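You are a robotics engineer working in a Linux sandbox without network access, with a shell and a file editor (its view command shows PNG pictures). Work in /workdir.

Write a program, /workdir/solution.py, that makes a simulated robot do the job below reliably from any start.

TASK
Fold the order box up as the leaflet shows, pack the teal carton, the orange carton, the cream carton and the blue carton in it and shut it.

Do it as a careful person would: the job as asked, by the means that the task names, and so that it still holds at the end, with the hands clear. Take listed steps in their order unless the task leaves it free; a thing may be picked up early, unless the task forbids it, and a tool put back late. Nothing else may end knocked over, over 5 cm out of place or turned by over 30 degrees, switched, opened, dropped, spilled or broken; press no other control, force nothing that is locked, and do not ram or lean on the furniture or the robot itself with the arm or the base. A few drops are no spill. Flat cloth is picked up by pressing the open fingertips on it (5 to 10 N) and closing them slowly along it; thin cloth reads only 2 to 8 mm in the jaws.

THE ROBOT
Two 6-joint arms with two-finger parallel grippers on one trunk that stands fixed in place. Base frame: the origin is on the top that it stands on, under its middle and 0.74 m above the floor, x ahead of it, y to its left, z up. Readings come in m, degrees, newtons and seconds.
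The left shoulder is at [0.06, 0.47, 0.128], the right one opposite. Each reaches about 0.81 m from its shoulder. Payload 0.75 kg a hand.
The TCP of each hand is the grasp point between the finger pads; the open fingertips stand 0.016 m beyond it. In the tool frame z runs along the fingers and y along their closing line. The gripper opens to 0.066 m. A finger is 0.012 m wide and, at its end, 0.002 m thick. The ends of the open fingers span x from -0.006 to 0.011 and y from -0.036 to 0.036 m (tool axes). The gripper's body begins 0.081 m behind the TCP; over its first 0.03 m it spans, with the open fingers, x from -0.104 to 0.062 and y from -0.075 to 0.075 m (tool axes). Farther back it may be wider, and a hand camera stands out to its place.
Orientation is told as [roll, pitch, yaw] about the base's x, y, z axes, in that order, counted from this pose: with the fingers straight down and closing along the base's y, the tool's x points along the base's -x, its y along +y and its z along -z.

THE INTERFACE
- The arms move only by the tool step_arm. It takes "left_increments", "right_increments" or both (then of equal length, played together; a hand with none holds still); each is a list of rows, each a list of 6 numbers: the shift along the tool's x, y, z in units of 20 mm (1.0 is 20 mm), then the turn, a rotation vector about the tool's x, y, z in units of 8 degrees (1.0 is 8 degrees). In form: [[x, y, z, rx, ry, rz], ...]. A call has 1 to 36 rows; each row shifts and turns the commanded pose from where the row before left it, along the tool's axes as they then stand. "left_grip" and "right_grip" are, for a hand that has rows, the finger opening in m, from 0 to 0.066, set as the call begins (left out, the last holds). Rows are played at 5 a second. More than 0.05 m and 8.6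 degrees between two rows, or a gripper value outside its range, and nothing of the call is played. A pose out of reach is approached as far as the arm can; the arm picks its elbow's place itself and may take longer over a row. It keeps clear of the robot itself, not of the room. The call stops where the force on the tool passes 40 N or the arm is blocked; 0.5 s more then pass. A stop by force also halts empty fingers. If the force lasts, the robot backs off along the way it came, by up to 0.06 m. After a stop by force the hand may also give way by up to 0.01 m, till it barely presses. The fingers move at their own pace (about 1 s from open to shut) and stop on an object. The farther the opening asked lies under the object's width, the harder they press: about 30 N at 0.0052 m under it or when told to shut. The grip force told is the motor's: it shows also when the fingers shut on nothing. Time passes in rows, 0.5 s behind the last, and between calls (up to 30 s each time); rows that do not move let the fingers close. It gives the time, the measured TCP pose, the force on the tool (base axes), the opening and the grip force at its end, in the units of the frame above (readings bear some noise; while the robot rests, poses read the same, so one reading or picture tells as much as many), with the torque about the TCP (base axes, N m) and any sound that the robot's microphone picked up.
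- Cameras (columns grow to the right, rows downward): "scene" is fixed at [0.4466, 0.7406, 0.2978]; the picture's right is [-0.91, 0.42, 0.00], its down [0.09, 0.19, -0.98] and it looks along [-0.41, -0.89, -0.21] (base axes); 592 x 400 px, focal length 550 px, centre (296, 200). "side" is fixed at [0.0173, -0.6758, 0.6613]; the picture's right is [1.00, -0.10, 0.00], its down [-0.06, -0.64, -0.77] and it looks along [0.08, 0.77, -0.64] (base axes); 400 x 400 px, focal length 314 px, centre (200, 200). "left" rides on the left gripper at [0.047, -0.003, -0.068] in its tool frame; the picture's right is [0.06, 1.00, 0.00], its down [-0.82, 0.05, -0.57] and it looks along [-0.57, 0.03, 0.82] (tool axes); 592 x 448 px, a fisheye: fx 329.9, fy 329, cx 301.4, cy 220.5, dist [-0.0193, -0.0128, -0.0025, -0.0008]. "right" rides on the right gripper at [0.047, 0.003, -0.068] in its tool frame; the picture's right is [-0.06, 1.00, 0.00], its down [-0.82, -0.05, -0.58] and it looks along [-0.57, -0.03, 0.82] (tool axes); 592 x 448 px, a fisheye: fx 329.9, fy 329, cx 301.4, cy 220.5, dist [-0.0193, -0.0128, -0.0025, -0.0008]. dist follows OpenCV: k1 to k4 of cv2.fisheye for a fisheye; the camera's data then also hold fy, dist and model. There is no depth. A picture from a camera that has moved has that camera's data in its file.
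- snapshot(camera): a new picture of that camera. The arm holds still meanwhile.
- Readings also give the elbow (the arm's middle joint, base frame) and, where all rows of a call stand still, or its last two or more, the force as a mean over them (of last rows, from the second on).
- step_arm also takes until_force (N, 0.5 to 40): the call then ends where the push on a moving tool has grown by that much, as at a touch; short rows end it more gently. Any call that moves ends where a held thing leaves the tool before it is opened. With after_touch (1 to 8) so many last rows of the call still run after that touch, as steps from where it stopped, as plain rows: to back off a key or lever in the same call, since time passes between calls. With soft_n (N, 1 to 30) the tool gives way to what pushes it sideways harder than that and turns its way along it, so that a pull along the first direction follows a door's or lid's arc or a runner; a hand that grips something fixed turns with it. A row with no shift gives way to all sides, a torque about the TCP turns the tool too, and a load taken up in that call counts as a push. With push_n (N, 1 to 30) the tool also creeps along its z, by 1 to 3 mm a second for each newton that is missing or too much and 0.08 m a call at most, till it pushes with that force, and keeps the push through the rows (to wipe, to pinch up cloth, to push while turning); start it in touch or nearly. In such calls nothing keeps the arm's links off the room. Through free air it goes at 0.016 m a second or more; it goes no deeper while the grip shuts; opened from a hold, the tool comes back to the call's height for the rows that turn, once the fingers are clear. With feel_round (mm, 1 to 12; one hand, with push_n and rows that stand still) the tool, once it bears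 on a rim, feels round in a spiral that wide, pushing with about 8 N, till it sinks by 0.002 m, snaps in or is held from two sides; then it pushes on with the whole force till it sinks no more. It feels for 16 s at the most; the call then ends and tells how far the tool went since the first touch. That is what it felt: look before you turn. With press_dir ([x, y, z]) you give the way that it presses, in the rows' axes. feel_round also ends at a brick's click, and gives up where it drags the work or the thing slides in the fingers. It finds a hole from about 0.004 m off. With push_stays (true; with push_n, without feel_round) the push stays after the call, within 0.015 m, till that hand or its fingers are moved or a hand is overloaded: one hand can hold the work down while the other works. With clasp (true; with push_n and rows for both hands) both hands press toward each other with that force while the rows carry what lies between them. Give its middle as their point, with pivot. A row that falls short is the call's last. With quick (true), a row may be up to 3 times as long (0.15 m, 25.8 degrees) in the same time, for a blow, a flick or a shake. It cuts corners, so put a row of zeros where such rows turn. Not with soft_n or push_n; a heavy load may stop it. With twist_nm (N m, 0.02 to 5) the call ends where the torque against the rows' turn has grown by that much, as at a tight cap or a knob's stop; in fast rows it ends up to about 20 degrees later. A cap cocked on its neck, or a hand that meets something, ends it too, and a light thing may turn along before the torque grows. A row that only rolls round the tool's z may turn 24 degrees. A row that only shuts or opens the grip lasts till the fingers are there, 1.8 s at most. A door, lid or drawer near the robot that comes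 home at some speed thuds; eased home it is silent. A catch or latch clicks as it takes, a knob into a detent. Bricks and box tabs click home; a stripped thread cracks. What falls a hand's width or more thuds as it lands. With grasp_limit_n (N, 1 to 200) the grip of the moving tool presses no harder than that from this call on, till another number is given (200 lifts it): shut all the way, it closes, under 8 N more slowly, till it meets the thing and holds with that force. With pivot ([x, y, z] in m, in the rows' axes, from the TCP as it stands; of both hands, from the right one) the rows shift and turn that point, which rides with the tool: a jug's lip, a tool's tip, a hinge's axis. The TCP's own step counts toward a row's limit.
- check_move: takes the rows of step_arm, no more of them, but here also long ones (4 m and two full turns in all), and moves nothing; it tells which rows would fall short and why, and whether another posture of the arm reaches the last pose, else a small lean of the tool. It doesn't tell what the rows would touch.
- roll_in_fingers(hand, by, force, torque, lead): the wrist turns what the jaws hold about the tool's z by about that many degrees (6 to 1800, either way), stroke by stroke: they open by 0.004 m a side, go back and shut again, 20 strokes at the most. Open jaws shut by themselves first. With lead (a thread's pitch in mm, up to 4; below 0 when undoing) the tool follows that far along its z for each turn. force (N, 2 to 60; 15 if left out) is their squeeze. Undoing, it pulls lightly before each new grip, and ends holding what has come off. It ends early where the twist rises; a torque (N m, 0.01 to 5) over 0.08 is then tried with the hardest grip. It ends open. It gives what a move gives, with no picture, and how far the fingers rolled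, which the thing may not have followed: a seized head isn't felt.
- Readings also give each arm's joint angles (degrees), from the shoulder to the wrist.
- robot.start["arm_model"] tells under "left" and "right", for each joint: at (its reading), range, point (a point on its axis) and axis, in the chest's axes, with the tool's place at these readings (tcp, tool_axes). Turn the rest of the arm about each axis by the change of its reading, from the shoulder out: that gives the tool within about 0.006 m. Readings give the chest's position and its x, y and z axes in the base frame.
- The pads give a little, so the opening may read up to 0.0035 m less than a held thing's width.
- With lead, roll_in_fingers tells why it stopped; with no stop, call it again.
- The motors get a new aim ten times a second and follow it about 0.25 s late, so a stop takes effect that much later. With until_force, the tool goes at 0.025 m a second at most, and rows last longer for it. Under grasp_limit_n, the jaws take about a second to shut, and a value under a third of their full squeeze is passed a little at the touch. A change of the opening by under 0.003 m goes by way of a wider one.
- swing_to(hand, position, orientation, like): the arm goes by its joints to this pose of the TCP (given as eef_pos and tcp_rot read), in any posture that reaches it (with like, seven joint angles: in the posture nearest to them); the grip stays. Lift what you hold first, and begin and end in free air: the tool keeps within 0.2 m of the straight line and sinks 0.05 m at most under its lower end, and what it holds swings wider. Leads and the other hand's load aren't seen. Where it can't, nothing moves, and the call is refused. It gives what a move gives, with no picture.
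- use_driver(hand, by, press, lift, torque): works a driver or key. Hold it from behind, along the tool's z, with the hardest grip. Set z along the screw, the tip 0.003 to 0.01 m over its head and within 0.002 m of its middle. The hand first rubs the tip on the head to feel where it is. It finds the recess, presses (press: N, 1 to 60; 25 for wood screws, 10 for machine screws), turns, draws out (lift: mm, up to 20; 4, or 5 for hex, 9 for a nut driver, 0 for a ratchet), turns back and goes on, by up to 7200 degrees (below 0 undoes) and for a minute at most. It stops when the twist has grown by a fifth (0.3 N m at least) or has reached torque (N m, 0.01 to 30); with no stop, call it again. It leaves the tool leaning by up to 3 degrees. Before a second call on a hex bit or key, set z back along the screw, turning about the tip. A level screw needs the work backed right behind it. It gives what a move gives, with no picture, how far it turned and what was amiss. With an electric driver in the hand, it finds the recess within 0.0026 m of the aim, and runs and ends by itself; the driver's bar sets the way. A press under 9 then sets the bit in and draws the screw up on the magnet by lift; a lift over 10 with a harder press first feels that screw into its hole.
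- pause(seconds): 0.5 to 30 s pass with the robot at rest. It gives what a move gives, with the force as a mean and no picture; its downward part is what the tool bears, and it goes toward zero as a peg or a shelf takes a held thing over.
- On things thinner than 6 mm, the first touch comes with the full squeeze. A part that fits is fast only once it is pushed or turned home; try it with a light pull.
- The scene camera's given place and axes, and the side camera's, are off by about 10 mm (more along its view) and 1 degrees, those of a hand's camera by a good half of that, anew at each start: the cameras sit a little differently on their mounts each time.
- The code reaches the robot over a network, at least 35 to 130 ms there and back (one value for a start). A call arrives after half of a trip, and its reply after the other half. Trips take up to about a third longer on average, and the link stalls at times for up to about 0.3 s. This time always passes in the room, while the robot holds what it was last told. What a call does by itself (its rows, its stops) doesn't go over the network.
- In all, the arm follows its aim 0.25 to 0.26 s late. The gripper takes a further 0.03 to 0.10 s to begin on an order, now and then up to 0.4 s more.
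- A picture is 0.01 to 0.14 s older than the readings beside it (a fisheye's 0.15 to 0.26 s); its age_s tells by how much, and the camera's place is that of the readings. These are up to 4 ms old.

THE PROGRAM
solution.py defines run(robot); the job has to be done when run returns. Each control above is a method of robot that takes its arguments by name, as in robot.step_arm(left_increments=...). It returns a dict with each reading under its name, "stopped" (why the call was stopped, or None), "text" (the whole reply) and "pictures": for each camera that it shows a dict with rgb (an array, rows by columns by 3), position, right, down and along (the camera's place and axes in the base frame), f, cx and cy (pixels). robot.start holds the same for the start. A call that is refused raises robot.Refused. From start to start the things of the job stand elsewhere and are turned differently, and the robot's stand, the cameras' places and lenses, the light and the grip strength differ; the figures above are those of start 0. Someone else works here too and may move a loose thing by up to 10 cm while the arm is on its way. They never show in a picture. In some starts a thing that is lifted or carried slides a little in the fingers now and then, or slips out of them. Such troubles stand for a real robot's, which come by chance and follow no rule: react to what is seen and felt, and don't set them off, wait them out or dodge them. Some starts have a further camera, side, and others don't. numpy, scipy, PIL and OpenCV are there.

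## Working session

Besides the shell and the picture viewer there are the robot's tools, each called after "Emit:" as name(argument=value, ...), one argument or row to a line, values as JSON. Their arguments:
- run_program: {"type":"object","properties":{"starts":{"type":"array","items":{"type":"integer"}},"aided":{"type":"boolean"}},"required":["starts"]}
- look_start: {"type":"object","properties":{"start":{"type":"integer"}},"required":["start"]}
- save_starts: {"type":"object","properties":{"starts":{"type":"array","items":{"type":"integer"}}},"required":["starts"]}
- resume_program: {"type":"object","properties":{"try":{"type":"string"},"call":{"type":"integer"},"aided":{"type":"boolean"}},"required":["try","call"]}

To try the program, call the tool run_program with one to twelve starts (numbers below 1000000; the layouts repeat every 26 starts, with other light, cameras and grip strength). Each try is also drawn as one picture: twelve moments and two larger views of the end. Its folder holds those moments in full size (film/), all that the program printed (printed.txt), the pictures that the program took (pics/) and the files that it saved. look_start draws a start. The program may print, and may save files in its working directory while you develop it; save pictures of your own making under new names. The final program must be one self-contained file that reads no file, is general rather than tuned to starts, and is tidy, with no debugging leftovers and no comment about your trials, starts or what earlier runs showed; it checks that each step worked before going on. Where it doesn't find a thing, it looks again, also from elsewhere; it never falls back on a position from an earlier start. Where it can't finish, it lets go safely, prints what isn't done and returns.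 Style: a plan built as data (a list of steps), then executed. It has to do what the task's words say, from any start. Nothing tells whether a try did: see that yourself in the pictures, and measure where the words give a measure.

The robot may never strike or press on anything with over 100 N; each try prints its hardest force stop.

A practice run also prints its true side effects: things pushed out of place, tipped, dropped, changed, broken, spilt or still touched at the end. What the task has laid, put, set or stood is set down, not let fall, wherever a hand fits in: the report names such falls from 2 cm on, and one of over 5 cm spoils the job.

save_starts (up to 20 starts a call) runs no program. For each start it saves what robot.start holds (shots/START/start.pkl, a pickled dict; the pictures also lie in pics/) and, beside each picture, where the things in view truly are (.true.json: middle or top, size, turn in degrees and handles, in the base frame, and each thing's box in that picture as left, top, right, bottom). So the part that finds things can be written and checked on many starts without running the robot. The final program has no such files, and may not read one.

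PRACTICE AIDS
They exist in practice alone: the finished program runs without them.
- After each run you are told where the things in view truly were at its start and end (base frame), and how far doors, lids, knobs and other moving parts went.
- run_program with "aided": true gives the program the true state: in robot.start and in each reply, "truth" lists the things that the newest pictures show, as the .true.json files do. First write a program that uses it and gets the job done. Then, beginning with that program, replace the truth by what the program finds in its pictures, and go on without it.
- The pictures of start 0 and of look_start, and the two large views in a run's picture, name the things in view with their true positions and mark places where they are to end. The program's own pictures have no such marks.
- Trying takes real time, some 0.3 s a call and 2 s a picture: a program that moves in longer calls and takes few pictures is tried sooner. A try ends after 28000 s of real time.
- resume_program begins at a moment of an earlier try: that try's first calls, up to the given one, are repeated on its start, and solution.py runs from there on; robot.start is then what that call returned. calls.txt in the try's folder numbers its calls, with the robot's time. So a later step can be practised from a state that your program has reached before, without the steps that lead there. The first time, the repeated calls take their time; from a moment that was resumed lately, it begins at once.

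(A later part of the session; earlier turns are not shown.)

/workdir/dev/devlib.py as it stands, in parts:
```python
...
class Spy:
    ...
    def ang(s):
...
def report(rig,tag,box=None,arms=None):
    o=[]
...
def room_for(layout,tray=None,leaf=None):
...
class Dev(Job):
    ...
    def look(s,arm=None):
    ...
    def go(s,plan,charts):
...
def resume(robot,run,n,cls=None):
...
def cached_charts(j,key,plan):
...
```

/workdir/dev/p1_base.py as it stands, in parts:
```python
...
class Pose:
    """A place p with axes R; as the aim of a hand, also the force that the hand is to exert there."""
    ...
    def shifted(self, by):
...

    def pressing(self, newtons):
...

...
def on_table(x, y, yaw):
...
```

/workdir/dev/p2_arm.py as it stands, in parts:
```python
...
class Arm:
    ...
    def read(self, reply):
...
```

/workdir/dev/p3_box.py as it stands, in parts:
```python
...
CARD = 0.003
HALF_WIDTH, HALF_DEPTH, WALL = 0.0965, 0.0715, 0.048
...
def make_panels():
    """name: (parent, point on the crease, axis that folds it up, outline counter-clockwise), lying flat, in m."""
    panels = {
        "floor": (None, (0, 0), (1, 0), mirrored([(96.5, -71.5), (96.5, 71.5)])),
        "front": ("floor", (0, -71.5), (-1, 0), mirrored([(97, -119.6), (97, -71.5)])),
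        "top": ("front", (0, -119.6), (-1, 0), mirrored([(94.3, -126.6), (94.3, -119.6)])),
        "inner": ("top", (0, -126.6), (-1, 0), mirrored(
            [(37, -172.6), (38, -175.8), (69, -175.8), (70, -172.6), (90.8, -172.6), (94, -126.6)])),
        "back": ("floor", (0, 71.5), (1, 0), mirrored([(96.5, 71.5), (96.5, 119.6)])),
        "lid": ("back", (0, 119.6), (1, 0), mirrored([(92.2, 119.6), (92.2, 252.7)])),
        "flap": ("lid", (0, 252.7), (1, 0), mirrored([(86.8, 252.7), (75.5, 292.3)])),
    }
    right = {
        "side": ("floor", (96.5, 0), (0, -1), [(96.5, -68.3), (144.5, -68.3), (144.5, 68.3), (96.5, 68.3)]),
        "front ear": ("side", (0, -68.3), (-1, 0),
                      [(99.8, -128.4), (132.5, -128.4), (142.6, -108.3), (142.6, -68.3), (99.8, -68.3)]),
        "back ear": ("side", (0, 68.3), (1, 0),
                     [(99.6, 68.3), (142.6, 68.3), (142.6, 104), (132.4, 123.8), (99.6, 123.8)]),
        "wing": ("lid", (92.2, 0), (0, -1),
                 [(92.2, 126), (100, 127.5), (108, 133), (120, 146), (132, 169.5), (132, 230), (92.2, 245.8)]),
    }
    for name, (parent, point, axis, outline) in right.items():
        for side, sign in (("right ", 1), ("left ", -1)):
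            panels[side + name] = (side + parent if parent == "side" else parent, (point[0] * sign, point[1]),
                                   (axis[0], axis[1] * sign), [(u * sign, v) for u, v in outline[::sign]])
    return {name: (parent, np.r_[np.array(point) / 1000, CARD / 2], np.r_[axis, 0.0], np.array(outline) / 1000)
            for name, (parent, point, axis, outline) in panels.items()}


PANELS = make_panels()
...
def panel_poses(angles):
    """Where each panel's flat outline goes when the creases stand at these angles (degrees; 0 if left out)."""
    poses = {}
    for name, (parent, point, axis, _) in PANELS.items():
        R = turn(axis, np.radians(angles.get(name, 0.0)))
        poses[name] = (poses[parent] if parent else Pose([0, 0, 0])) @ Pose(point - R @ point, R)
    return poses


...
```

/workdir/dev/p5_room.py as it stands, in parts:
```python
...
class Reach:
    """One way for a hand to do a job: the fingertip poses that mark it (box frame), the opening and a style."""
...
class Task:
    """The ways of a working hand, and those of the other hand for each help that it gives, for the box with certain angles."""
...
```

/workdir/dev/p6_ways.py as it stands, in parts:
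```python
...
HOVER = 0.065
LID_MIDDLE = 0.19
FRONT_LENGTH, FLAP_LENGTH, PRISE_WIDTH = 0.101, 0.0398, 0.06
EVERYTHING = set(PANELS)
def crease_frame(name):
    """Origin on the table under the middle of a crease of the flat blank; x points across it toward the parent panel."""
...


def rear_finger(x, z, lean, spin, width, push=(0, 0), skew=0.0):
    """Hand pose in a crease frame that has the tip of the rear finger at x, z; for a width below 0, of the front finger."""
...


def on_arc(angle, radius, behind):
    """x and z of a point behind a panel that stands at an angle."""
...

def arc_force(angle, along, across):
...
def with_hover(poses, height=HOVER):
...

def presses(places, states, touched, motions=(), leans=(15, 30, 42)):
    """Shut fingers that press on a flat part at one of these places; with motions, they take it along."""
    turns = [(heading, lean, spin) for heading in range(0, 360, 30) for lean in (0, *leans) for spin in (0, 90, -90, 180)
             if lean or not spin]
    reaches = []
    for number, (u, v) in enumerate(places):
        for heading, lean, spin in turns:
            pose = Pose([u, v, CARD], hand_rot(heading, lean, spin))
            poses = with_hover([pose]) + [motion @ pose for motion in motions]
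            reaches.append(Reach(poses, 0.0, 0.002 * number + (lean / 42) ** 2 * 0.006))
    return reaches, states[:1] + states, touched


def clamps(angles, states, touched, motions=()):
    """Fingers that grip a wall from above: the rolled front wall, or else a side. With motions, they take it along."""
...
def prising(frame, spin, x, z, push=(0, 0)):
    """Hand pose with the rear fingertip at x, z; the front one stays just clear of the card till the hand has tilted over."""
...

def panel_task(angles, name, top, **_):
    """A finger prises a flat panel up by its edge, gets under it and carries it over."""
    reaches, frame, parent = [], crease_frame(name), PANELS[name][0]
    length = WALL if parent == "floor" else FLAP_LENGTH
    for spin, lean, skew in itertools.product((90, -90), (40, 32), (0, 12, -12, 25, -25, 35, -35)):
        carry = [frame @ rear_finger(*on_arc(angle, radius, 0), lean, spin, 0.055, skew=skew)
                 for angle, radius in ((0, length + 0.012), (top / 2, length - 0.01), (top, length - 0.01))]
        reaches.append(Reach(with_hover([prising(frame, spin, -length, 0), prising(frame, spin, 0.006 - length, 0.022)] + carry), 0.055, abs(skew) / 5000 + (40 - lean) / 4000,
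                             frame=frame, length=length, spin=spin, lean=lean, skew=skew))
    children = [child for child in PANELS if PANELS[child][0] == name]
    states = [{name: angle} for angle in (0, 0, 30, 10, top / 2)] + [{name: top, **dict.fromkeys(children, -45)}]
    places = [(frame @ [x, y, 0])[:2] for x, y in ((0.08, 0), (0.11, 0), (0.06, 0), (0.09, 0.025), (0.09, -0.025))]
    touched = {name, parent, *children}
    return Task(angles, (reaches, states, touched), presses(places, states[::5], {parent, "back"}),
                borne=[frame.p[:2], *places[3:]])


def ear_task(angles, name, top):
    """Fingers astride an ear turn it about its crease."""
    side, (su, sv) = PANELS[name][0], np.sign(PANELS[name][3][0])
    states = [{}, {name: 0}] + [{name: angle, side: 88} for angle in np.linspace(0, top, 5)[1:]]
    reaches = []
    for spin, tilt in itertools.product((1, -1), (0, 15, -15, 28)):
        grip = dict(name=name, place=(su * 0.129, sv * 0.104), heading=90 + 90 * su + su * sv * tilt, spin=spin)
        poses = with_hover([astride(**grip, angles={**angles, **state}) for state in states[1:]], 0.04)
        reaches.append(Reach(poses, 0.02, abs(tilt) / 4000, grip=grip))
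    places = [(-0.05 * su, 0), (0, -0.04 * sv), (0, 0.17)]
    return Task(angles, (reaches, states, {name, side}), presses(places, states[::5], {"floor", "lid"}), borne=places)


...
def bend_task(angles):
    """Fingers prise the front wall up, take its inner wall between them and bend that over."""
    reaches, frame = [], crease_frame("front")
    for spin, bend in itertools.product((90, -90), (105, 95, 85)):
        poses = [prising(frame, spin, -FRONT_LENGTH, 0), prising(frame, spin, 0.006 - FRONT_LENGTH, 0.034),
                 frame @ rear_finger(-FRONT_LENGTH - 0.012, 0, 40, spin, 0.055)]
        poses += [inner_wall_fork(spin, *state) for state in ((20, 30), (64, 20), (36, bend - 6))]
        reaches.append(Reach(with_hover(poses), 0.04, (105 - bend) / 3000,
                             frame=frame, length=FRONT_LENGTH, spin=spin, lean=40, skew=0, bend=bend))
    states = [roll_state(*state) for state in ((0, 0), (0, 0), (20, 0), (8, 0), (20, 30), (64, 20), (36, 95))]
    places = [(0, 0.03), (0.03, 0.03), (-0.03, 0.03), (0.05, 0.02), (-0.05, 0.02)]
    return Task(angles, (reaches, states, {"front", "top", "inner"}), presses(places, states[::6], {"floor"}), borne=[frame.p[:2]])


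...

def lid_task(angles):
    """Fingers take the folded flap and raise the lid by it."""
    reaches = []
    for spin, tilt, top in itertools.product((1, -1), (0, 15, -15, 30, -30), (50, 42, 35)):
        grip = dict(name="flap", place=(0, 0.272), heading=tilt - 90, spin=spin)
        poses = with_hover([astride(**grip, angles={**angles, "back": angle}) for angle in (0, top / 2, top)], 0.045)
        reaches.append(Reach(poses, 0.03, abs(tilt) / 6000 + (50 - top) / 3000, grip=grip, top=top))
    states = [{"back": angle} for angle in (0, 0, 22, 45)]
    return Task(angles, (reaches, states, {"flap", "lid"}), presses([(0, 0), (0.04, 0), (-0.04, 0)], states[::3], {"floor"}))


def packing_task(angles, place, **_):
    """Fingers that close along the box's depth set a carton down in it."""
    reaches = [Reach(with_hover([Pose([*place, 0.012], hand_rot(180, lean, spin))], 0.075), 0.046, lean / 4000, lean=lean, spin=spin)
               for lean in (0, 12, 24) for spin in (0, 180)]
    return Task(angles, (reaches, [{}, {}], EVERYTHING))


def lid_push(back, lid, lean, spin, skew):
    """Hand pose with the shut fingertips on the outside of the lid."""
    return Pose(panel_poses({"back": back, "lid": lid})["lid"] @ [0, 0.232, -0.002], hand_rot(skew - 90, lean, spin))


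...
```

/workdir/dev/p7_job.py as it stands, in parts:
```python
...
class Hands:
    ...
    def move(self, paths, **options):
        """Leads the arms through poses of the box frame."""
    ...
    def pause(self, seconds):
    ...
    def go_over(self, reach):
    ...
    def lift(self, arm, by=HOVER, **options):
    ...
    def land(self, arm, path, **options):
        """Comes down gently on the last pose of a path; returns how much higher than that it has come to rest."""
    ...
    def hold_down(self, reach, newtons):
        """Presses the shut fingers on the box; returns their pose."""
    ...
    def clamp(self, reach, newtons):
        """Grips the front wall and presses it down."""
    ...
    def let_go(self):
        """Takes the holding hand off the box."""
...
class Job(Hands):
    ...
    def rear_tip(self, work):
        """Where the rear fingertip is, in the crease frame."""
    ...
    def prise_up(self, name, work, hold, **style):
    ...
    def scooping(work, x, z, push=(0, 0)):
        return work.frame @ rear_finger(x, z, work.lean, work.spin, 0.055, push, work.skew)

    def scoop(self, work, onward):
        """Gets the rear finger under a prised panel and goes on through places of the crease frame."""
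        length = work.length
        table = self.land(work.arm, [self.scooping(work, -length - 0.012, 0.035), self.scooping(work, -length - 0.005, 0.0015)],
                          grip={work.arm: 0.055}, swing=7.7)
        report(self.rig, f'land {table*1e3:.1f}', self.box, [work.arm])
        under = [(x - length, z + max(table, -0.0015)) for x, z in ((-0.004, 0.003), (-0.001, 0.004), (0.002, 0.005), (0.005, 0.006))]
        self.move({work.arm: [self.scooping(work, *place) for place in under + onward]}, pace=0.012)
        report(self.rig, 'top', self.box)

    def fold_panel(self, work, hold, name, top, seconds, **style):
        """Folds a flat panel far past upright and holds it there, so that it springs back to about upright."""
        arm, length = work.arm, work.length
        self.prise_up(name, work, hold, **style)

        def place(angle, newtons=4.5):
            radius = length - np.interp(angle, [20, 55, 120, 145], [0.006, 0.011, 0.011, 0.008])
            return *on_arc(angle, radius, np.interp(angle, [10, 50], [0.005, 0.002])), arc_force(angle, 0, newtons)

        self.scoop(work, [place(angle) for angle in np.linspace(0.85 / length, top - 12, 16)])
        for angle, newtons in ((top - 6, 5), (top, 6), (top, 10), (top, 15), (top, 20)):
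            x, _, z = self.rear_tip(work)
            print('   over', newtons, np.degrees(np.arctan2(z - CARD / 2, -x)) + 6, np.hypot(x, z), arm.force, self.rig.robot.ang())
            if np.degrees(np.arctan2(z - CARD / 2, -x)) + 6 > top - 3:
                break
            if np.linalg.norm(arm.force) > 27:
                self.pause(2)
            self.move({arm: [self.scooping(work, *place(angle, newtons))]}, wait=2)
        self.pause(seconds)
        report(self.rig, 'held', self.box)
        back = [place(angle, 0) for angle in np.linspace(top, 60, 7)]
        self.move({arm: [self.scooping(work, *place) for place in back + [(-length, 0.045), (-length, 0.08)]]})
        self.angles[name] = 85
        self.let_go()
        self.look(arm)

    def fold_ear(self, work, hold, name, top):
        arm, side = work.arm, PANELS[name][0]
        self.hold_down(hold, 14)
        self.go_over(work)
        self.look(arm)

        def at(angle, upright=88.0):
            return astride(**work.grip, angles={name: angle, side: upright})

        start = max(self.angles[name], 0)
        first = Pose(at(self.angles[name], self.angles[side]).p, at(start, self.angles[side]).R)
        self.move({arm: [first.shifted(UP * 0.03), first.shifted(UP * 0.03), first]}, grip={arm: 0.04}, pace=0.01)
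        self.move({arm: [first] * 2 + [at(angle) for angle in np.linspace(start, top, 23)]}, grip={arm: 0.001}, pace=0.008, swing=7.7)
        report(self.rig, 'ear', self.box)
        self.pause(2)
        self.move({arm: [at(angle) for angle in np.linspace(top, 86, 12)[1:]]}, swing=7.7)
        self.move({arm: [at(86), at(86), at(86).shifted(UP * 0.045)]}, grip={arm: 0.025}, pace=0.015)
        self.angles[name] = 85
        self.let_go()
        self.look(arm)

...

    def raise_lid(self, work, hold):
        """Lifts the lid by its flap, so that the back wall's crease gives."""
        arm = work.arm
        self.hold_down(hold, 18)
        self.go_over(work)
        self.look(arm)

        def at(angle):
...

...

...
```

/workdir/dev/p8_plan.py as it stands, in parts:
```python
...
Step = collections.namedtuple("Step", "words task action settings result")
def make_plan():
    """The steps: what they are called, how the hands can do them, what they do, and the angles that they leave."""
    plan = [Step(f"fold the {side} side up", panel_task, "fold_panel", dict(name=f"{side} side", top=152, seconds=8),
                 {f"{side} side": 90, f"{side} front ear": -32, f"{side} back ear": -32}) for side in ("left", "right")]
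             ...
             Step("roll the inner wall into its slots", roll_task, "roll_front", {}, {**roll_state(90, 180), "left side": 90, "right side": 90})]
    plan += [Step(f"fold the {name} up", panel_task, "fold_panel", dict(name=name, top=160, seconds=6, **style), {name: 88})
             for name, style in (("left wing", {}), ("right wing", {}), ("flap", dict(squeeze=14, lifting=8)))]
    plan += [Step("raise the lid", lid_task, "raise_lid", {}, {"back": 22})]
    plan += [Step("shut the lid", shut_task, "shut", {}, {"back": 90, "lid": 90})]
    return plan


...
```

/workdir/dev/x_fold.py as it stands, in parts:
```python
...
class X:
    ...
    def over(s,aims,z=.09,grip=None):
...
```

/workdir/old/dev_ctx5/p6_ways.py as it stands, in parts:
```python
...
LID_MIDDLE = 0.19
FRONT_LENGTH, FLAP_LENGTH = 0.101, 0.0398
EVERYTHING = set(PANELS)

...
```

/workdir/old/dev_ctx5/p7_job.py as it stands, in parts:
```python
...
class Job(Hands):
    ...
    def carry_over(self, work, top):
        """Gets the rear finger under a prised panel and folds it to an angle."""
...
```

```bash
cd /workdir; mkdir -p old/dev_ctx7 && cp dev/*.py old/dev_ctx7/
python3 - <<'EOF'
import re
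def sub(f,a,b):
    s=open(f).read(); assert s.count(a)==1,(f,a,s.count(a)); open(f,'w').write(s.replace(a,b))
def between(f,a,b,new):
    s=open(f).read(); i=s.index(a); j=s.index(b,i) if b else len(s); open(f,'w').write(s[:i]+new+s[j:])
sub('dev/p3_box.py','"floor": (None, (0, 0), (1, 0),','"floor": (None, (0, 71.5), (-1, 0),')
sub('dev/p3_box.py','''    """Where each panel's flat outline goes when the creases stand at these angles (degrees; 0 if left out)."""''',
'''    """Where each panel's flat outline goes when the creases stand at these angles (degrees; 0 if left out).

    The floor's angle is that by which the box tips over its back crease."""''')
f='dev/p6_ways.py'
sub(f,'def presses(places, states, touched, motions=(), leans=(15, 30, 42)):','def presses(places, states, touched, motions=(), leans=(15, 30, 42), hover=HOVER):')
sub(f,'poses = with_hover([pose]) + [motion @ pose for motion in motions]','poses = with_hover([pose], hover) + [motion @ pose for motion in motions]')
between(f,'def panel_task(','def ear_task(','''def carrying(frame, length, top):
    """Ways for the rear finger to get under a panel and carry it over: their poses, cost and style."""
    for spin, lean, skew in itertools.product((90, -90), (40, 32), (0, 12, -12, 25, -25, 35, -35)):
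        poses = [frame @ rear_finger(*on_arc(angle, radius, 0), lean, spin, SCOOP_WIDTH, skew=skew)
                 for angle, radius in ((0, length + 0.012), (top / 2, length - 0.01), (top, length - 0.01))]
        yield poses, abs(skew) / 5000 + (40 - lean) / 4000, dict(frame=frame, length=length, spin=spin, lean=lean, skew=skew)


def side_task(angles, name, top, **_):
    """A finger prises a side up by its edge, gets under it and carries it over."""
    frame, ears = crease_frame(name), [child for child in PANELS if PANELS[child][0] == name]
    reaches = [Reach(with_hover([prising(frame, style["spin"], *place) for place in ((-WALL, 0), (0.006 - WALL, 0.022))] + poses),
                     SCOOP_WIDTH, cost, **style) for poses, cost, style in carrying(frame, WALL, top)]
    states = [{name: angle} for angle in (0, 0, 30, 10, top / 2)] + [{name: top, **dict.fromkeys(ears, -45)}]
    places = [(frame @ [x, y, 0])[:2] for x, y in ((0.08, 0), (0.11, 0), (0.06, 0), (0.09, 0.025), (0.09, -0.025))]
    return Task(angles, (reaches, states, {name, "floor", *ears}), presses(places, states[::5], {"floor", "back"}),
                borne=[frame.p[:2], *places[3:]])


def flap_task(angles, name, top, **_):
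    """A finger gets under a flap of the raised lid and carries it over, while the other hand has the lid down on the table."""
    frame = crease_frame(name)
    if name == "flap":
        offsets, spots = (0.05, -0.05), ((0.046, 0), (0.046, 0.012), (0.046, -0.012))
    else:
        offsets, spots = (0,), ((0.08, 0), (0.065, 0.025), (0.065, -0.025), (0.1, 0))
    reaches = [Reach(with_hover(poses), SCOOP_WIDTH, cost, **style)
               for y in offsets for poses, cost, style in carrying(frame @ Pose([0, y, 0]), FLAP_LENGTH, top)]
    states = [{"floor": angles["back"], name: angle} for angle in (0, 0, top / 2, top)]
    places = [(frame @ [x, y, 0])[:2] for x, y in spots]
    return Task(angles, (reaches, states, {name, "lid"}), presses(places, states[::3], {"lid", name}, hover=0.08),
                borne=[(0.08, 0.24), (-0.08, 0.24)])


''')
sub(f,'FRONT_LENGTH, FLAP_LENGTH, PRISE_WIDTH = 0.101, 0.0398, 0.06','FRONT_LENGTH, FLAP_LENGTH = 0.101, 0.0398\nPRISE_WIDTH, SCOOP_WIDTH = 0.06, 0.055')
sub(f,'rear_finger(-FRONT_LENGTH - 0.012, 0, 40, spin, 0.055)','rear_finger(-FRONT_LENGTH - 0.012, 0, 40, spin, SCOOP_WIDTH)')
between(f,'def lid_task(','def packing_task(','''def tipping(angle):
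    """The motion of the box when it tips over its back crease."""
    return panel_poses({"floor": angle})["floor"]


def lid_task(angles, top):
    """One hand holds the back wall down; the other one tips the box by its front wall, so that the back crease gives."""
    states = [{"floor": angle, "back": angle} for angle in (0, top / 2, top)]
    return Task(angles, clamps(angles, states, EVERYTHING, [tipping(top / 2), tipping(top)]),
                presses([(0, 0.088), (0.015, 0.088), (-0.015, 0.088)], states[::2], {"floor", "back", "lid"}), borne=[(0, 0.15)])


''')
between(f,'def lid_push(',None,'''def lid_push(back, lid, lean, spin, skew, u, v=0.237):
    """Hand pose with the tip of the rear finger on the outside of the lid."""
    frame = crease_frame("back")
    x, _, z = frame.inv() @ (panel_poses({"back": back, "lid": lid})["lid"] @ [0, v, -0.002])
    return (frame @ rear_finger(x, z, lean, spin, SCOOP_WIDTH, skew=skew)).shifted([u, 0, 0])


CLOSING = [(4, 0, 0), (45, 0, 0), (90, 0, 0.3), (90, 40, 0.7), (90, 65, 0.9), (90, 90, 1)]  # back, lid, how far the hand has risen


def shut_task(angles):
    """A finger gets under the raised lid and pushes it over, while the other hand holds the front wall."""
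    reaches = []
    for spin, skew, last, u in itertools.product((90, -90), (0, 20, -20, 35, -35), (15, 35), (0, 0.04, -0.04)):
        poses = [lid_push(back, lid, 40 + (last - 40) * part, spin, skew, u) for back, lid, part in CLOSING]
        poses = with_hover([poses[0].shifted([0, 0.035, 0])] + poses)
        reaches.append(Reach(poses, SCOOP_WIDTH, abs(skew) / 8000 + abs(u) / 15, last=last, spin=spin, skew=skew, u=u))
    states = [{}] * 3 + [{"back": back, "lid": lid} for back, lid, _ in CLOSING[1:]]
    return Task(angles, (reaches, states, {"lid", "flap", "front", "top", "inner"}),
                clamps(angles, states[:6:5], EVERYTHING - {"lid", "flap", "left wing", "right wing"}))
''')
f='dev/p8_plan.py'
sub(f,'panel_task, "fold_panel", dict(name=f"{side} side"','side_task, "fold_side", dict(name=f"{side} side"')
between(f,'    plan += [Step(f"fold the {name} up", panel_task','    plan += [Step("shut','''    plan += [Step("raise the back wall with the lid", lid_task, "raise_lid", dict(top=33), {"back": 11})]
    plan += [Step(f"fold the {name} up", flap_task, "fold_flap", dict(name=name, top=top, seconds=6), {name: 95})
             for name, top in (("flap", 168), ("left wing", 158), ("right wing", 158))]
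''')
f='dev/p7_job.py'
sub(f,'work.lean, work.spin, 0.055, push','work.lean, work.spin, SCOOP_WIDTH, push')
sub(f,'grip={work.arm: 0.055}','grip={work.arm: SCOOP_WIDTH}')
between(f,'    def fold_panel(','    def fold_ear(','''    def carry_over(self, work, top, seconds, first):
        """Folds a panel far past upright and holds it there, so that it springs back to about upright."""
        arm, length = work.arm, work.length

        def place(angle, newtons=4.5):
            radius = length - np.interp(angle, [20, 55, 120, 145], [0.006, 0.011, 0.011, 0.008])
            return *on_arc(angle, radius, np.interp(angle, [10, 50], [0.005, 0.002])), arc_force(angle, 0, newtons)

        first([place(angle) for angle in np.linspace(0.85 / length, top - 12, 16)])
        for angle, newtons in ((top - 6, 5), (top, 6), (top, 10), (top, 15), (top, 20)):
            x, _, z = self.rear_tip(work)
            print('   over', newtons, np.degrees(np.arctan2(z - CARD / 2, -x)) + 6, np.hypot(x, z), arm.force, self.rig.robot.ang())
            if np.degrees(np.arctan2(z - CARD / 2, -x)) + 6 > top - 3:
                break
            if np.linalg.norm(arm.force) > 27:
                self.pause(2)
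            self.move({arm: [self.scooping(work, *place(angle, newtons))]}, wait=2)
        self.pause(seconds)
        report(self.rig, 'held', self.box)
        back = [place(angle, 0) for angle in np.linspace(top, 60, 7)]
        self.move({arm: [self.scooping(work, *place) for place in back + [(-length, 0.045), (-length, 0.08)]]})

    def fold_side(self, work, hold, name, top, seconds):
        self.prise_up(name, work, hold)
        self.carry_over(work, top, seconds, lambda places: self.scoop(work, places))
        self.angles[name] = 85
        self.let_go()
        self.look(work.arm)

    def fold_flap(self, work, hold, name, top, seconds):
        """Lets the lid hover till a finger is under the flap's edge, then presses it down on the table."""
        self.go_over(hold)
        self.look(hold.arm)
        pose = hold.poses[1]
        pose = pose.shifted(UP * self.land(hold.arm, [pose], grip={hold.arm: 0.0}))
        report(self.rig, 'lid down', self.box, [hold.arm])
        self.move({hold.arm: [pose.shifted(UP * 0.012)]})
        self.holder, self.angles["floor"] = hold.arm, self.angles["back"]
        self.go_over(work)
        self.scoop(work, [])

        def first(places):
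            self.move({hold.arm: [pose.shifted(UP * 0.006).pressing(4), pose.pressing(12), pose.pressing(22)],
                       work.arm: [self.scooping(work, *places[0])]}, wait=1)
            report(self.rig, 'pressed', self.box)
            self.move({work.arm: [self.scooping(work, *place) for place in places[1:4]]}, pace=0.012)
            report(self.rig, 'first', self.box)
            self.move({work.arm: [self.scooping(work, *place) for place in places[4:]]}, pace=0.012)

        self.carry_over(work, top, seconds, first)
        self.angles.update({name: 95, "floor": 0.0})
        self.let_go()
        self.look(work.arm)

''')
between(f,'    def raise_lid(',None,'''    def raise_lid(self, work, hold, top):
        """Tips the box against the held back wall; once it stands again, the back wall and the lid slope up."""
        arm, rest = work.arm, 0.6 * (top - 14)
        self.hold_down(hold, 20)
        self.go_over(work)
        self.look(arm)
        self.clamp(work, 0)
        self.holder, grip = hold.arm, work.poses[1].shifted(UP * 0.002)
        for angles in (np.linspace(0, 18, 5)[1:], np.linspace(18, top, 4)[1:]):
            self.move({arm: [(tipping(angle) @ grip).pressing(-3) for angle in angles]}, pace=0.012)
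            report(self.rig, 'tip', self.box)
        self.pause(2)
        last = tipping(rest) @ grip
        self.move({arm: [tipping((top + rest) / 2) @ grip, last]}, pace=0.012)
        report(self.rig, 'back', self.box)
        self.move({arm: [last] * 3 + [last.shifted(-0.05 * last.R[:, 2])]}, grip={arm: 0.03}, pace=0.015)
        self.angles["back"] = rest
        self.let_go()
        self.look(arm)

    def shut(self, work, hold):
        arm = work.arm
        self.clamp(hold, 8)
        self.go_over(work)
        self.look(arm)
        path = np.array(CLOSING)

        def at(stage):
            back, lid, part = (np.interp(stage, range(len(path)), column) for column in path.T)
            return lid_push(back, lid, 40 + (work.last - 40) * part, work.spin, work.skew, work.u)

        self.move({arm: work.poses[1:3]}, grip={arm: SCOOP_WIDTH}, pace=0.012)
        report(self.rig, 'under', self.box)
        for stages in (np.linspace(0, 1, 5), np.linspace(1, 2, 5), np.linspace(2, 2.4, 3), np.linspace(2.4, 3, 4)):
            self.move({arm: [at(stage) for stage in stages[1:]]}, pace=0.015)
            report(self.rig, 'push', self.box)
        self.angles.update(back=90, lid=45)
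        out = hold.poses[1].shifted(-0.05 * hold.poses[1].R[:, 2])
        self.move({hold.arm: [hold.poses[1]] * 2 + [out, out.shifted([0, -0.05, 0.01])]}, grip={hold.arm: 0.025})
        report(self.rig, 'free', self.box)
        self.holder = None
        for stage in np.linspace(3, 5, 9)[1:]:
            self.move({arm: [at(stage)]}, pace=0.006)
            report(self.rig, 'push', self.box, [arm])
        self.move({arm: [at(5).pressing(8)]}); report(self.rig, 'press', self.box, [arm])
        self.pause(5)
        self.move({arm: [at(4.8)]}); report(self.rig, 'ease', self.box, [arm])
        self.move({arm: [at(4.5)]}); report(self.rig, 'ease', self.box, [arm])
        self.lift(arm)
        self.angles.update(lid=90)
        self.look(arm)
''')
EOF
cat > solution.py <<'EOF'
import sys; sys.path.insert(0,'/workdir/dev')
import devlib; from devlib import *
def script(j,first=0,last=99):
    j.room=room_for('B',dict(centre=[.116,-.192],yaw=-96),.49);plan=make_plan();charts=cached_charts(j,24,plan)
    j.go(plan[first:last],charts[first:last])
def run(robot):
    j=resume(robot,'046_start24',201);j.angles['floor']=0.
    script(j,8)
if __name__=='__main__':
    from fake import Dry
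    j=Dry(24); j.box=on_table(.266,.183,109)
    for s in make_plan()[:8]: j.angles.update(s.result)
    script(j,8)
EOF
time OMP_NUM_THREADS=1 python3 solution.py 2>&1 | tail -60
```

```text
   shift [266. 183.] 109 -> [340. 100.] 90 4
   use room 20 l c0 [  0 -68  25] z[ 0.  0. -1.] x[ 1. -0.  0.] q5 57
   use room 19 l c1 [ 40 -68  25] z[-0.3  0.  -1. ] x[ 1.   0.  -0.3] q5 32 || r c3 [ 0 88  3] z[ 0.2 -0.4 -0.9] x[ 0.4 -0.7  0.5] q5 50
## 20 raise the back wall with the lid t=36 cpu=101
   use room 20 l c0 [ 50 283  19] z[ 0.  -0.6 -0.8] x[-1.  0. -0.] q5 61 || r c6 [  0 207   3] z[ 0.6  0.3 -0.7] x[-0.5  0.9 -0. ] q5 38
   over 5 158.4012310680959 0.032584872519592155 [ 0.2 -0.7  0.2] 
   over 6 164.40123136116515 0.03244497734566023 [ 0.2 -0.7  0.2] 
   over 10 170.40123137729438 0.03229850853151898 [ 0.2 -0.7  0.2] 
## 35 fold the flap up t=70 cpu=101
   use room 9 r c2 [-123  194   19] z[ 0.6  0.1 -0.8] x[-0.2  1.  -0. ] q5 22 || l c3 [-12 190   3] z[-0.4  0.2 -0.9] x[-0.5 -0.9 -0. ] q5 34
   over 5 148.40123079922253 0.032799556331228566 [-0.5 -0.6  0.5] 
   over 6 154.40123148353564 0.0326737695099102 [-0.5 -0.6  0.5] 
   over 10 160.40123098516673 0.032539061823582786 [-0.5 -0.6  0.5] 
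## 49 fold the left wing up t=104 cpu=102
   use room 17 l c7 [127 202  19] z[-0.5  0.4 -0.8] x[ 0.6  0.8 -0. ] q5 45 || r c9 [ -8 190   3] z[ 0.4 -0.3 -0.9] x[ 0.5  0.9 -0. ] q5 33
   over 5 148.401222467724 0.03279955717724642 [ 0.2 -0.7  0.2] 
   over 6 154.4012289531584 0.032673770419871316 [ 0.2 -0.7  0.2] 
   over 10 160.40122873378272 0.0325390624437732 [ 0.2 -0.7  0.2] 
## 64 fold the right wing up t=138 cpu=102
   use room 20 l c3 [ 40 251  27] z[ 0.  -0.6 -0.8] x[-1.  0. -0.] q5 45 || r c6 [-70 -68  25] z[ 0.7  0.  -0.7] x[ 0.7 -0.   0.7] q5 39
## 87 shut the lid t=180 cpu=102
real	1m42.647s
user	1m42.137s
sys	0m0.347s
```

Emit:
resume_program(
  try="046_start24",
  call=201,
  aided=true,
)

```text
start 24: the program crashed; ended at 591 s after 98 calls; force stops 1, the hardest at 43 N; side effects: order lid is still touched; order flap is still touched; picture: runs/048_start24/film.png
truly, at the start (base frame, m): order box middle [0.165, 0.116, 0.002], turned -100.0 degrees; teal carton middle [0.073, -0.147, 0.014], turned -93.0 degrees; order box inside top [0.167, 0.116, 0.003], turned -100.0 degrees; orange carton middle [0.064, -0.226, 0.013], turned -99.0 degrees; cream carton middle [0.165, -0.157, 0.013], turned -99.0 degrees; blue carton middle [0.156, -0.237, 0.014], turned -93.0 degrees; order box left back ear middle [0.28, 0.218, 0.002], turned to 0.0 degrees (shut 90.0, open 0.0); order box left lid wing middle [0.37, 0.191, 0.002], turned to 0.0 degrees (shut 90.0, open 0.0); order box left side middle [0.186, 0.235, 0.002], turned to 0.0 degrees (shut 90.0, open 0.0); order box left front ear middle [0.09, 0.252, 0.002], turned to -0.0 degrees (shut 90.0, open 0.0); order box lid middle [0.348, 0.084, 0.002], turned to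 0.0 degrees (shut 90.0, open 0.0); order box back wall middle [0.259, 0.099, 0.002], turned to -0.0 degrees (shut 90.0, open 0.0)
truly, at the end (base frame, m): order box middle [0.466, 0.037, 0.002], turned 84.0 degrees; teal carton middle [0.073, -0.147, 0.014], turned -93.0 degrees; order box inside top [0.464, 0.038, 0.003], turned 84.0 degrees; orange carton middle [0.064, -0.226, 0.013], turned -99.0 degrees; cream carton middle [0.165, -0.157, 0.013], turned -99.0 degrees; blue carton middle [0.156, -0.237, 0.014], turned -93.0 degrees; order box right lid wing middle [0.44, 0.133, 0.112], turned to 89.5 degrees (shut 90.0, open 0.0); order box left side middle [0.456, -0.059, 0.026], turned to 89.6 degrees (shut 90.0, open 0.0); order box left front ear middle [0.527, -0.037, 0.026], turned to 89.6 degrees (shut 90.0, open 0.0); order box lid middle [0.412, 0.043, 0.114], turned to 13.9 degrees (shut 90.0, open 0.0); order box lid flap middle [0.439, 0.04, 0.162], turned to 132.5 degrees (shut 90.0, open 0.0); order box left lid wing middle [0.42, -0.051, 0.112], turned to 87.5 degrees (shut 90.0, open 0.0); order box wall top middle [0.534, 0.03, 0.05], turned to 81.1 degrees (shut 90.0, open 0.0); order box inner wall middle [0.531, 0.031, 0.027], turned to 98.0 degrees (shut 90.0, open 0.0); order box front wall middle [0.538, 0.03, 0.026], turned to 89.5 degrees (shut 90.0, open 0.0); order box left back ear middle [0.392, -0.025, 0.026], turned to 91.0 degrees (shut 90.0, open 0.0)
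truly, parts that move: order box left back ear turns from 90 (shut) to 0 (open) degrees: 0 at the start, 0 to 91.2 on the way, 91 at the end; order box left lid wing turns from 90 (shut) to 0 (open) degrees: 0 at the start, 0 to 150.1 on the way, 87.5 at the end; order box left side turns from 90 (shut) to 0 (open) degrees: 0 at the start, 0 to 91.5 on the way, 89.6 at the end; order box left front ear turns from 90 (shut) to 0 (open) degrees: -0 at the start, -0 to 90.2 on the way, 89.6 at the end; order box lid turns from 90 (shut) to 0 (open) degrees: 0 at the start, -1.8 to 36.9 on the way, 13.9 at the end; order box back wall turns from 90 (shut) to 0 (open) degrees: -0 at the start, -0.6 to 32.8 on the way, 8.7 at the end; order box inner wall turns from 90 (shut) to 0 (open) degrees: 27.1 at the start, 27.1 to 126 on the way, 98 at the end; order box right back ear turns from 90 (shut) to 0 (open) degrees: 84.8 at the start, 84.8 to 90.1 on the way, 90.1 at the end
90 l=14 bw=9? fw=90 wt=81 iw=98 rbe=90 rs=90? rlw=90 rfe=90? lf=133
298 push l at[ 30 -70 127] e[-10.3  -2.9  45.3] F[ 7  9 37] w56.8 g10.0 box [0.465, 0.038, 0.001] 84.0 t0 lbe=91 llw=88 ls=90 lfe=90 l=14 bw=9? fw=90 wt=81 iw=98 rbe=90? rs=90? rlw=90 rfe=90? lf=132
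  !! 299 ['stopped in row 2 (left hand): the force on the tool passed its limit at 43 N (the readings are from after the stop); the commanded pose is now the measured one']
## 299 FAILED shut the lid a move was cut short: stopped in row 2 (left hand): the force on the tool passed its limit at 43 N (the readings are from after the stop); the commanded pose is now the measured one box [0.466, 0.037, 0.002] 84.0 t0 lbe=91 llw=88 ls=90 lfe=90 l=14 bw=9? fw=90 wt=81 iw=98 rbe=90? rs=90? rlw=90 rfe=90? lf=132
STATE 299
Traceback (most recent call last):
  File "solution.py", line 8, in run
    script(j,8)
    ~~~~~~^^^^^
  File "solution.py", line 5, in script
    j.go(plan[first:last],charts[first:last])
    ~~~~^^^^^^^^^^^^^^^^^^^^^^^^^^^^^^^^^^^^^
  File "/workdir/dev/devlib.py", line 65, in go
    s.bring(chart);s.step=step.words;getattr(s,step.action)(*s.choose(chart.task),**step.settings);s.after(step);s.say(step.words);s.save()
                                     ~~~~~~~~~~~~~~~~~~~~~~^^^^^^^^^^^^^^^^^^^^^^^^^^^^^^^^^^^^^^^
  File "/workdir/dev/p7_job.py", line 399, in shut
    self.move({arm: [at(stage)]}, pace=0.006)
    ~~~~~~~~~^^^^^^^^^^^^^^^^^^^^^^^^^^^^^^^^
  File "/workdir/dev/p7_job.py", line 15, in move
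    self.rig.move({arm: [self.box @ pose for pose in path] for arm, path in paths.items()}, **options)
    ~~~~~~~~~~~~~^^^^^^^^^^^^^^^^^^^^^^^^^^^^^^^^^^^^^^^^^^^^^^^^^^^^^^^^^^^^^^^^^^^^^^^^^^^^^^^^^^^^^
  File "/workdir/dev/p2_arm.py", line 193, in move
    self.play({arm: plan[first:first + 34] for arm, plan in plans.items()}, grip or {}, options)
    ~~~~~~~~~^^^^^^^^^^^^^^^^^^^^^^^^^^^^^^^^^^^^^^^^^^^^^^^^^^^^^^^^^^^^^^^^^^^^^^^^^^^^^^^^^^^
  File "/workdir/dev/p2_arm.py", line 217, in play
    raise Trouble(f"a move was cut short: {reply['stopped'] or 'out of reach'}")
devlib.Trouble: a move was cut short: stopped in row 2 (left hand): the force on the tool passed its limit at 43 N (the readings are from after the stop); the commanded pose is now the measured one
```

```bash
cd /workdir; cat runs/048_start24/printed.txt | sed -e 's/ lbe=[0-9?]*//; s/ rbe=[0-9?]*//; s/ lfe=[0-9?]*//; s/ rfe=[0-9?]*//; s/ ls=[0-9?]*//; s/ rs=[0-9?]*//; s/ fw=[0-9?]*//; s/ wt=[0-9?]*//; s/ iw=[0-9?]*//' | cut -c1-230 | head -90
```

```text
   shift [262. 183.] 109 -> [340. 100.] 90 4
   use room 20 l c0 [  0 -68  25] z[ 0.  0. -1.] x[ 1. -0.  0.] q5 57
   use room 19 l c1 [ 40 -68  25] z[-0.3  0.  -1. ] x[ 1.   0.  -0.3] q5 31 || r c3 [ 0 88  3] z[ 0.2 -0.4 -0.9] x[ 0.4 -0.7  0.5] q5 50
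219 tip l at[ 42 -55  66] e[ 1.6 -1.8 -2.8] F[ -7 -10  -2] w8.5 g32.9 | r at[ 2 89  5] e[ 2.7  1.  -0.9] F[ 3 -1 21] w0.0 g22.9 box [0.342, 0.102, 0.022] 90.0 t17 bw=17
220 tip l at[ 41 -33  98] e[ 1.3 -1.1 -0.4] F[-8 -8 -2] w8.5 g33.4 | r at[ 2 89  5] e[ 2.7  1.1 -0.9] F[ 2 -2 21] w0.0 g24.1 box [0.334, 0.102, 0.04] 90.0 t33 bw=33
222 back l at[ 41 -60  55] e[1.3 0.1 0.5] F[6 9 0] w8.5 g32.9 | r at[ 2 89  5] e[ 2.7  0.9 -0.8] F[ 2 -1 22] w0.0 g23.8 box [0.344, 0.102, 0.016] 90.0 t12 bw=12
## 225 raise the back wall with the lid box [0.345, 0.102, 0.002] 90.0 t0 bw=12
STATE 225
   use room 20 l c0 [ 50 283  19] z[ 0.  -0.6 -0.8] x[-1.  0. -0.] q5 61 || r c6 [  0 207   3] z[ 0.6  0.3 -0.7] x[-0.5  0.9 -0. ] q5 38
228 lid down r at[  0 205   4] e[ 0.4 -1.8  3.1] F[ 0 -1  7] w0.0 g23.4 box [0.344, 0.102, 0.015] 90.0 t11 bw=11
233 land 1.1 l at[ 52 276  20] e[ 1.6 -0.7  3.1] F[ 1  3 14] w54.7 g0.1 box [0.345, 0.102, 0.011] 90.0 t8 bw=11
234 top l at[ 51 265  23] e[ 1.2 -1.  -2.2] F[-7  4 -3] w55.5 g0.0 | r at[ -1 204  11] e[-0.9 -3.1 -5.1] F[ 0  0 -6] w0.0 g23.2 box [0.345, 0.102, 0.011] 90.0 t7 bw=11
235 pressed l at[ 51 262  26] e[ 0.7 -2.8 -1.5] F[-9  4 -8] w56.0 g1.8 | r at[  0 204   3] e[-0.3 -2.7 -1.2] F[-5  1 22] w0.0 g23.2 box [0.345, 0.1, 0.015] 90.0 t11 bw=10 lf=22
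236 first l at[ 51 255  38] e[ 1.1  1.7 -1.9] F[-9  8 -7] w56.2 g2.4 | r at[  0 204   3] e[-0.4 -2.7 -1.3] F[-3  1 22] w0.0 g22.6 box [0.345, 0.1, 0.015] 90.0 t11 bw=10 lf=43
   over 5 158.9783600742033 0.027870222377296305 [-4.9 -1.4  6. ] box [0.345, 0.1, 0.015] 90.0 t11 bw=10 lf=160
   over 6 167.03426679744925 0.028208584966400437 [-4.1 -2.2  6.8] box [0.345, 0.1, 0.015] 90.0 t11 bw=10 lf=168
239 held l at[ 52 204  28] e[ 2.   1.6 -3.2] F[-2  4  5] w55.4 g0.1 | r at[  0 204   3] e[-0.3 -2.8 -1.1] F[-4  0 22] w0.0 g23.1 box [0.345, 0.1, 0.015] 90.0 t11 bw=10 lf=170
## 242 fold the flap up box [0.346, 0.1, 0.002] 90.0 t0 bw=11 lf=101
STATE 242
   use room 14 r c5 [-125  199   19] z[ 0.6  0.3 -0.8] x[ 0.4 -0.9 -0. ] q5 32 || l c6 [-12 190   3] z[-0.6  0.3 -0.7] x[-0.5 -0.9 -0. ] q5 39
246 lid down l at[-12 188   5] e[-0.1 -1.5  3.5] F[ 1  1 12] w0.0 g25.7 box [0.345, 0.099, 0.014] 90.0 t10 bw=10 lf=101
249 land -0.9 r at[-118  200   18] e[-0.4  0.7  1.1] F[ 0 -2  9] w54.3 g0.0 box [0.346, 0.099, 0.007] 90.0 t5 bw=10 lf=101
250 top l at[-13 185  16] e[-1.2 -5.  -0.8] F[-1  0 -4] w0.0 g25.5 | r at[-110  200   22] e[-2.4  0.7 -0.8] F[-9  3  1] w54.6 g0.3 box [0.346, 0.1, 0.007] 90.0 t4 bw=10 lf=101
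251 pressed l at[-11 186   4] e[ 1.7 -4.2 -0.7] F[-2  0 24] w0.0 g25.5 | r at[-105  201   28] e[0.5 2.1 0.7] F[-5  0 -6] w55.1 g2.3 box [0.345, 0.104, 0.014] 89.0 t10 llw=18 bw=10 rlw=2 lf=101
252 first l at[-11 186   4] e[ 1.7 -4.2 -0.7] F[-1  1 24] w0.0 g26.5 | r at[-99 200  36] e[-3.5  1.4 -3.1] F[-13   2  -3] w55.3 g2.2 box [0.345, 0.104, 0.014] 89.0 t10 llw=34 bw=10 rlw=2 lf=101
   over 5 148.37306109236314 0.029014547238372778 [ -2.5 -12.7   3. ] box [0.345, 0.104, 0.014] 89.0 t10 llw=139 bw=10 rlw=2 lf=101
   over 6 156.38825096697886 0.029199746922821523 [ -1.7 -12.2   5.4] box [0.345, 0.104, 0.014] 89.0 t10 llw=148 bw=10 rlw=2 lf=101
255 held l at[-10 186   4] e[ 1.7 -4.2 -0.7] F[ 0  0 25] w0.0 g25.9 | r at[-48 198  32] e[-1.9 -1.2 -3.7] F[-8  2  5] w54.7 g0.8 box [0.345, 0.104, 0.014] 89.0 t10 llw=150 bw=10 rlw=1 lf=101
## 258 fold the left wing up box [0.347, 0.104, 0.002] 89.0 t0 llw=88 bw=10 rlw=1 lf=101
STATE 258
   shift [342. 103.] 89 -> [360.  80.] 90 1
   use room 20 l c0 [  0 -68  25] z[ 0.  0. -1.] x[-1.  0. -0.] q5 72
   use room 20 l c5 [125 199  19] z[-0.6  0.3 -0.8] x[ 0.4  0.9 -0. ] q5 39 || r c9 [ -8 190   3] z[ 0.4  0.2 -0.9] x[0.8 0.4 0.5] q5 44
268 lid down r at[ -7 191   6] e[1.2 0.7 4.6] F[-1 -1  7] w0.0 g25.7 box [0.365, 0.079, 0.013] 90.0 t10 llw=88 bw=10 rlw=1? lf=101
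271 land 0.7 l at[119 199  20] e[ 0.9 -0.3  2.7] F[11  0 22] w54.9 g0.1 box [0.366, 0.079, 0.008] 91.0 t6 llw=88 bw=10 rlw=1 lf=101
272 top l at[109 200  23] e[ 1.3  0.7 -1.4] F[5 5 1] w55.5 g0.1 | r at[ -9 191  14] e[-0.7  0.9 -3.4] F[ 1 -2 -4] w0.0 g25.1 box [0.366, 0.079, 0.008] 91.0 t5 llw=88 bw=10 rlw=1 lf=101
273 pressed l at[106 198  28] e[ 0.5 -0.7  0.7] F[ 2 -4 -7] w56.2 g2.2 | r at[ -9 191   5] e[-1.2  1.5 -0.9] F[ 5 -4 27] w0.0 g26.0 box [0.366, 0.074, 0.014] 90.0 t10 llw=88 bw=10 rlw=16 lf=101
274 first l at[ 98 198  38] e[ 2.6 -0.6 -1.3] F[ 7 -1 -7] w56.2 g2.2 | r at[ -9 191   5] e[-1.   1.3 -0.4] F[ 4 -4 27] w0.0 g26.7 box [0.366, 0.074, 0.014] 90.0 t10 llw=88 bw=10 rlw=37 lf=101
   over 5 147.8132253473175 0.029647045256004208 [-3.3  9.5  4.8] box [0.366, 0.074, 0.014] 90.0 t10 llw=88 bw=10 rlw=142 lf=101
   over 6 155.4431342076606 0.029624201095586684 [-2.5  8.8  5.4] box [0.366, 0.074, 0.014] 90.0 t10 llw=88 bw=10 rlw=151 lf=101
277 held l at[ 47 198  34] e[ 1.5 -0.9 -2. ] F[6 3 4] w55.5 g0.1 | r at[ -9 191   5] e[-1.2  1.5 -0.7] F[-5  2 25] w0.0 g25.8 box [0.366, 0.074, 0.014] 90.0 t10 llw=88 bw=10 rlw=152 lf=101
## 280 fold the right wing up box [0.367, 0.074, 0.002] 90.0 t0 llw=88 bw=10 rlw=90 lf=101
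STATE 280
   use room 20 l c3 [ 40 251  27] z[ 0.  -0.6 -0.8] x[-1.  0. -0.] q5 48 || r c6 [-70 -68  25] z[ 0.7  0.  -0.7] x[ 0.7 -0.   0.7] q5 41
286 under l at[ 42 215  26] e[ 1.6 -0.4 -1.4] F[-9  2 -4] w55.5 g0.1 | r at[-65 -68  40] e[ 5.9 -1.  12.5] F[-2  3 15] w8.5 g33.0 box [0.367, 0.074, 0.002] 91.0 t0 llw=88? l=-2 bw=9 rlw=90 lf=100
287 push l at[ 40 172 128] e[-0.2  2.2 -5.8] F[ 2  1 -6] w55.6 g0.9 | r at[-66 -68  40] e[ 5.5 -1.5 12.5] F[-2  3 16] w8.5 g33.2 box [0.367, 0.074, 0.003] 91.0 t1 llw=88 l=10 bw=9? rlw=90 lf=100
288 push l at[ 41  57 182] e[ 0.8  3.7 -1.7] F[ 9  5 -3] w55.5 g0.0 | r at[-66 -68  39] e[ 5.3 -1.6 12.4] F[-1  3 16] w8.5 g33.3 box [0.367, 0.074, 0.003] 90.0 t1 llw=88 l=10 bw=9? rlw=90 lf=100
289 push l at[ 41  23 178] e[ 1.2  2.4 -1.8] F[ 9  6 -3] w55.5 g0.3 | r at[-66 -68  39] e[ 5.3 -1.6 12.4] F[-1  3 16] w8.5 g33.3 box [0.367, 0.074, 0.003] 90.0 t1 llw=88 l=12 bw=9? rlw=90 lf=100
290 push l at[ 41 -20 157] e[ 0.5  3.  -1.1] F[ 8  7 -1] w55.5 g0.2 | r at[-66 -69  40] e[ 5.2 -1.8 12.5] F[ 0  2 16] w8.5 g33.1 box [0.367, 0.074, 0.003] 90.0 t1 llw=88 l=37 bw=9? rlw=90 lf=100
291 free l at[ 41 -23 158] e[ 0.9  0.3 -0.2] F[ 7  5 -2] w55.5 g0.1 | r at[-105 -116   71] e[-1.2  1.7 -0.8] F[-7 11  1] w25.5 g0.0 box [0.44, 0.042, 0.002] 75.0 t0 llw=88 l=21 bw=9? rlw=90 lf=100
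292 push l at[ 41 -33 150] e[0.8 0.4 0.2] F[6 6 0] w54.3 g2.2 box [0.441, 0.042, 0.002] 75.0 t0 llw=88 l=22 bw=9? rlw=90 lf=111
293 push l at[ 39 -42 140] e[-0.9  0.  -0. ] F[ 1  2 -1] w52.6 g0.3 box [0.446, 0.04, 0.002] 78.0 t0 llw=88 l=22 bw=9? rlw=90 lf=123
294 push l at[ 39 -48 132] e[-1.3  1.6  2.3] F[5 4 2] w53.0 g1.0 box [0.446, 0.04, 0.002] 78.0 t0 llw=88 l=23 bw=9? rlw=90 lf=132
295 push l at[ 38 -56 127] e[-2.2 -0.5  8.8] F[-1  2 13] w56.7 g13.6 box [0.448, 0.04, 0.002] 78.0 t0 llw=88 l=19 bw=9? rlw=90 lf=134
296 push l at[ 36 -60 127] e[-3.8  0.9 20.9] F[ 6  9 23] w56.7 g9.6 box [0.448, 0.04, 0.001] 78.0 t0 llw=88 l=13 bw=9? rlw=90 lf=134
297 push l at[ 33 -66 127] e[-6.7 -0.7 32.8] F[ 6  8 29] w56.8 g10.2 box [0.458, 0.039, 0.001] 81.0 t0 llw=88 l=14 bw=9? rlw=90 lf=133
298 push l at[ 30 -70 127] e[-10.3  -2.9  45.3] F[ 7  9 37] w56.8 g10.0 box [0.465, 0.038, 0.001] 84.0 t0 llw=88 l=14 bw=9? rlw=90 lf=132
  !! 299 ['stopped in row 2 (left hand): the force on the tool passed its limit at 43 N (the readings are from after the stop); the commanded pose is now the measured one']
## 299 FAILED shut the lid a move was cut short: stopped in row 2 (left hand): the force on the tool passed its limit at 43 N (the readings are from after the stop); the commanded pose is now the measured one box [0.466, 0.037, 0.
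STATE 299
Traceback (most recent call last):
  File "solution.py", line 8, in run
    script(j,8)
    ~~~~~~^^^^^
  File "solution.py", line 5, in script
    j.go(plan[first:last],charts[first:last])
    ~~~~^^^^^^^^^^^^^^^^^^^^^^^^^^^^^^^^^^^^^
  File "/workdir/dev/devlib.py", line 65, in go
    s.bring(chart);s.step=step.words;getattr(s,step.action)(*s.choose(chart.task),**step.settings);s.after(step);s.say(step.words);s.save()
                                     ~~~~~~~~~~~~~~~~~~~~~~^^^^^^^^^^^^^^^^^^^^^^^^^^^^^^^^^^^^^^^
  File "/workdir/dev/p7_job.py", line 399, in shut
    self.move({arm: [at(stage)]}, pace=0.006)
    ~~~~~~~~~^^^^^^^^^^^^^^^^^^^^^^^^^^^^^^^^
  File "/workdir/dev/p7_job.py", line 15, in move
    self.rig.move({arm: [self.box @ pose for pose in path] for arm, path in paths.items()}, **options)
    ~~~~~~~~~~~~~^^^^^^^^^^^^^^^^^^^^^^^^^^^^^^^^^^^^^^^^^^^^^^^^^^^^^^^^^^^^^^^^^^^^^^^^^^^^^^^^^^^^^
  File "/workdir/dev/p2_arm.py", line 193, in move
    self.play({arm: plan[first:first + 34] for arm, plan in plans.items()}, grip or {}, options)
    ~~~~~~~~~^^^^^^^^^^^^^^^^^^^^^^^^^^^^^^^^^^^^^^^^^^^^^^^^^^^^^^^^^^^^^^^^^^^^^^^^^^^^^^^^^^^
  File "/workdir/dev/p2_arm.py", line 217, in play
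    raise Trouble(f"a move was cut short: {reply['stopped'] or 'out of reach'}")
devlib.Trouble: a move was cut short: stopped in row 2 (left hand): the force on the tool passed its limit at 43 N (the readings are from after the stop); the commanded pose is now the measured one
```

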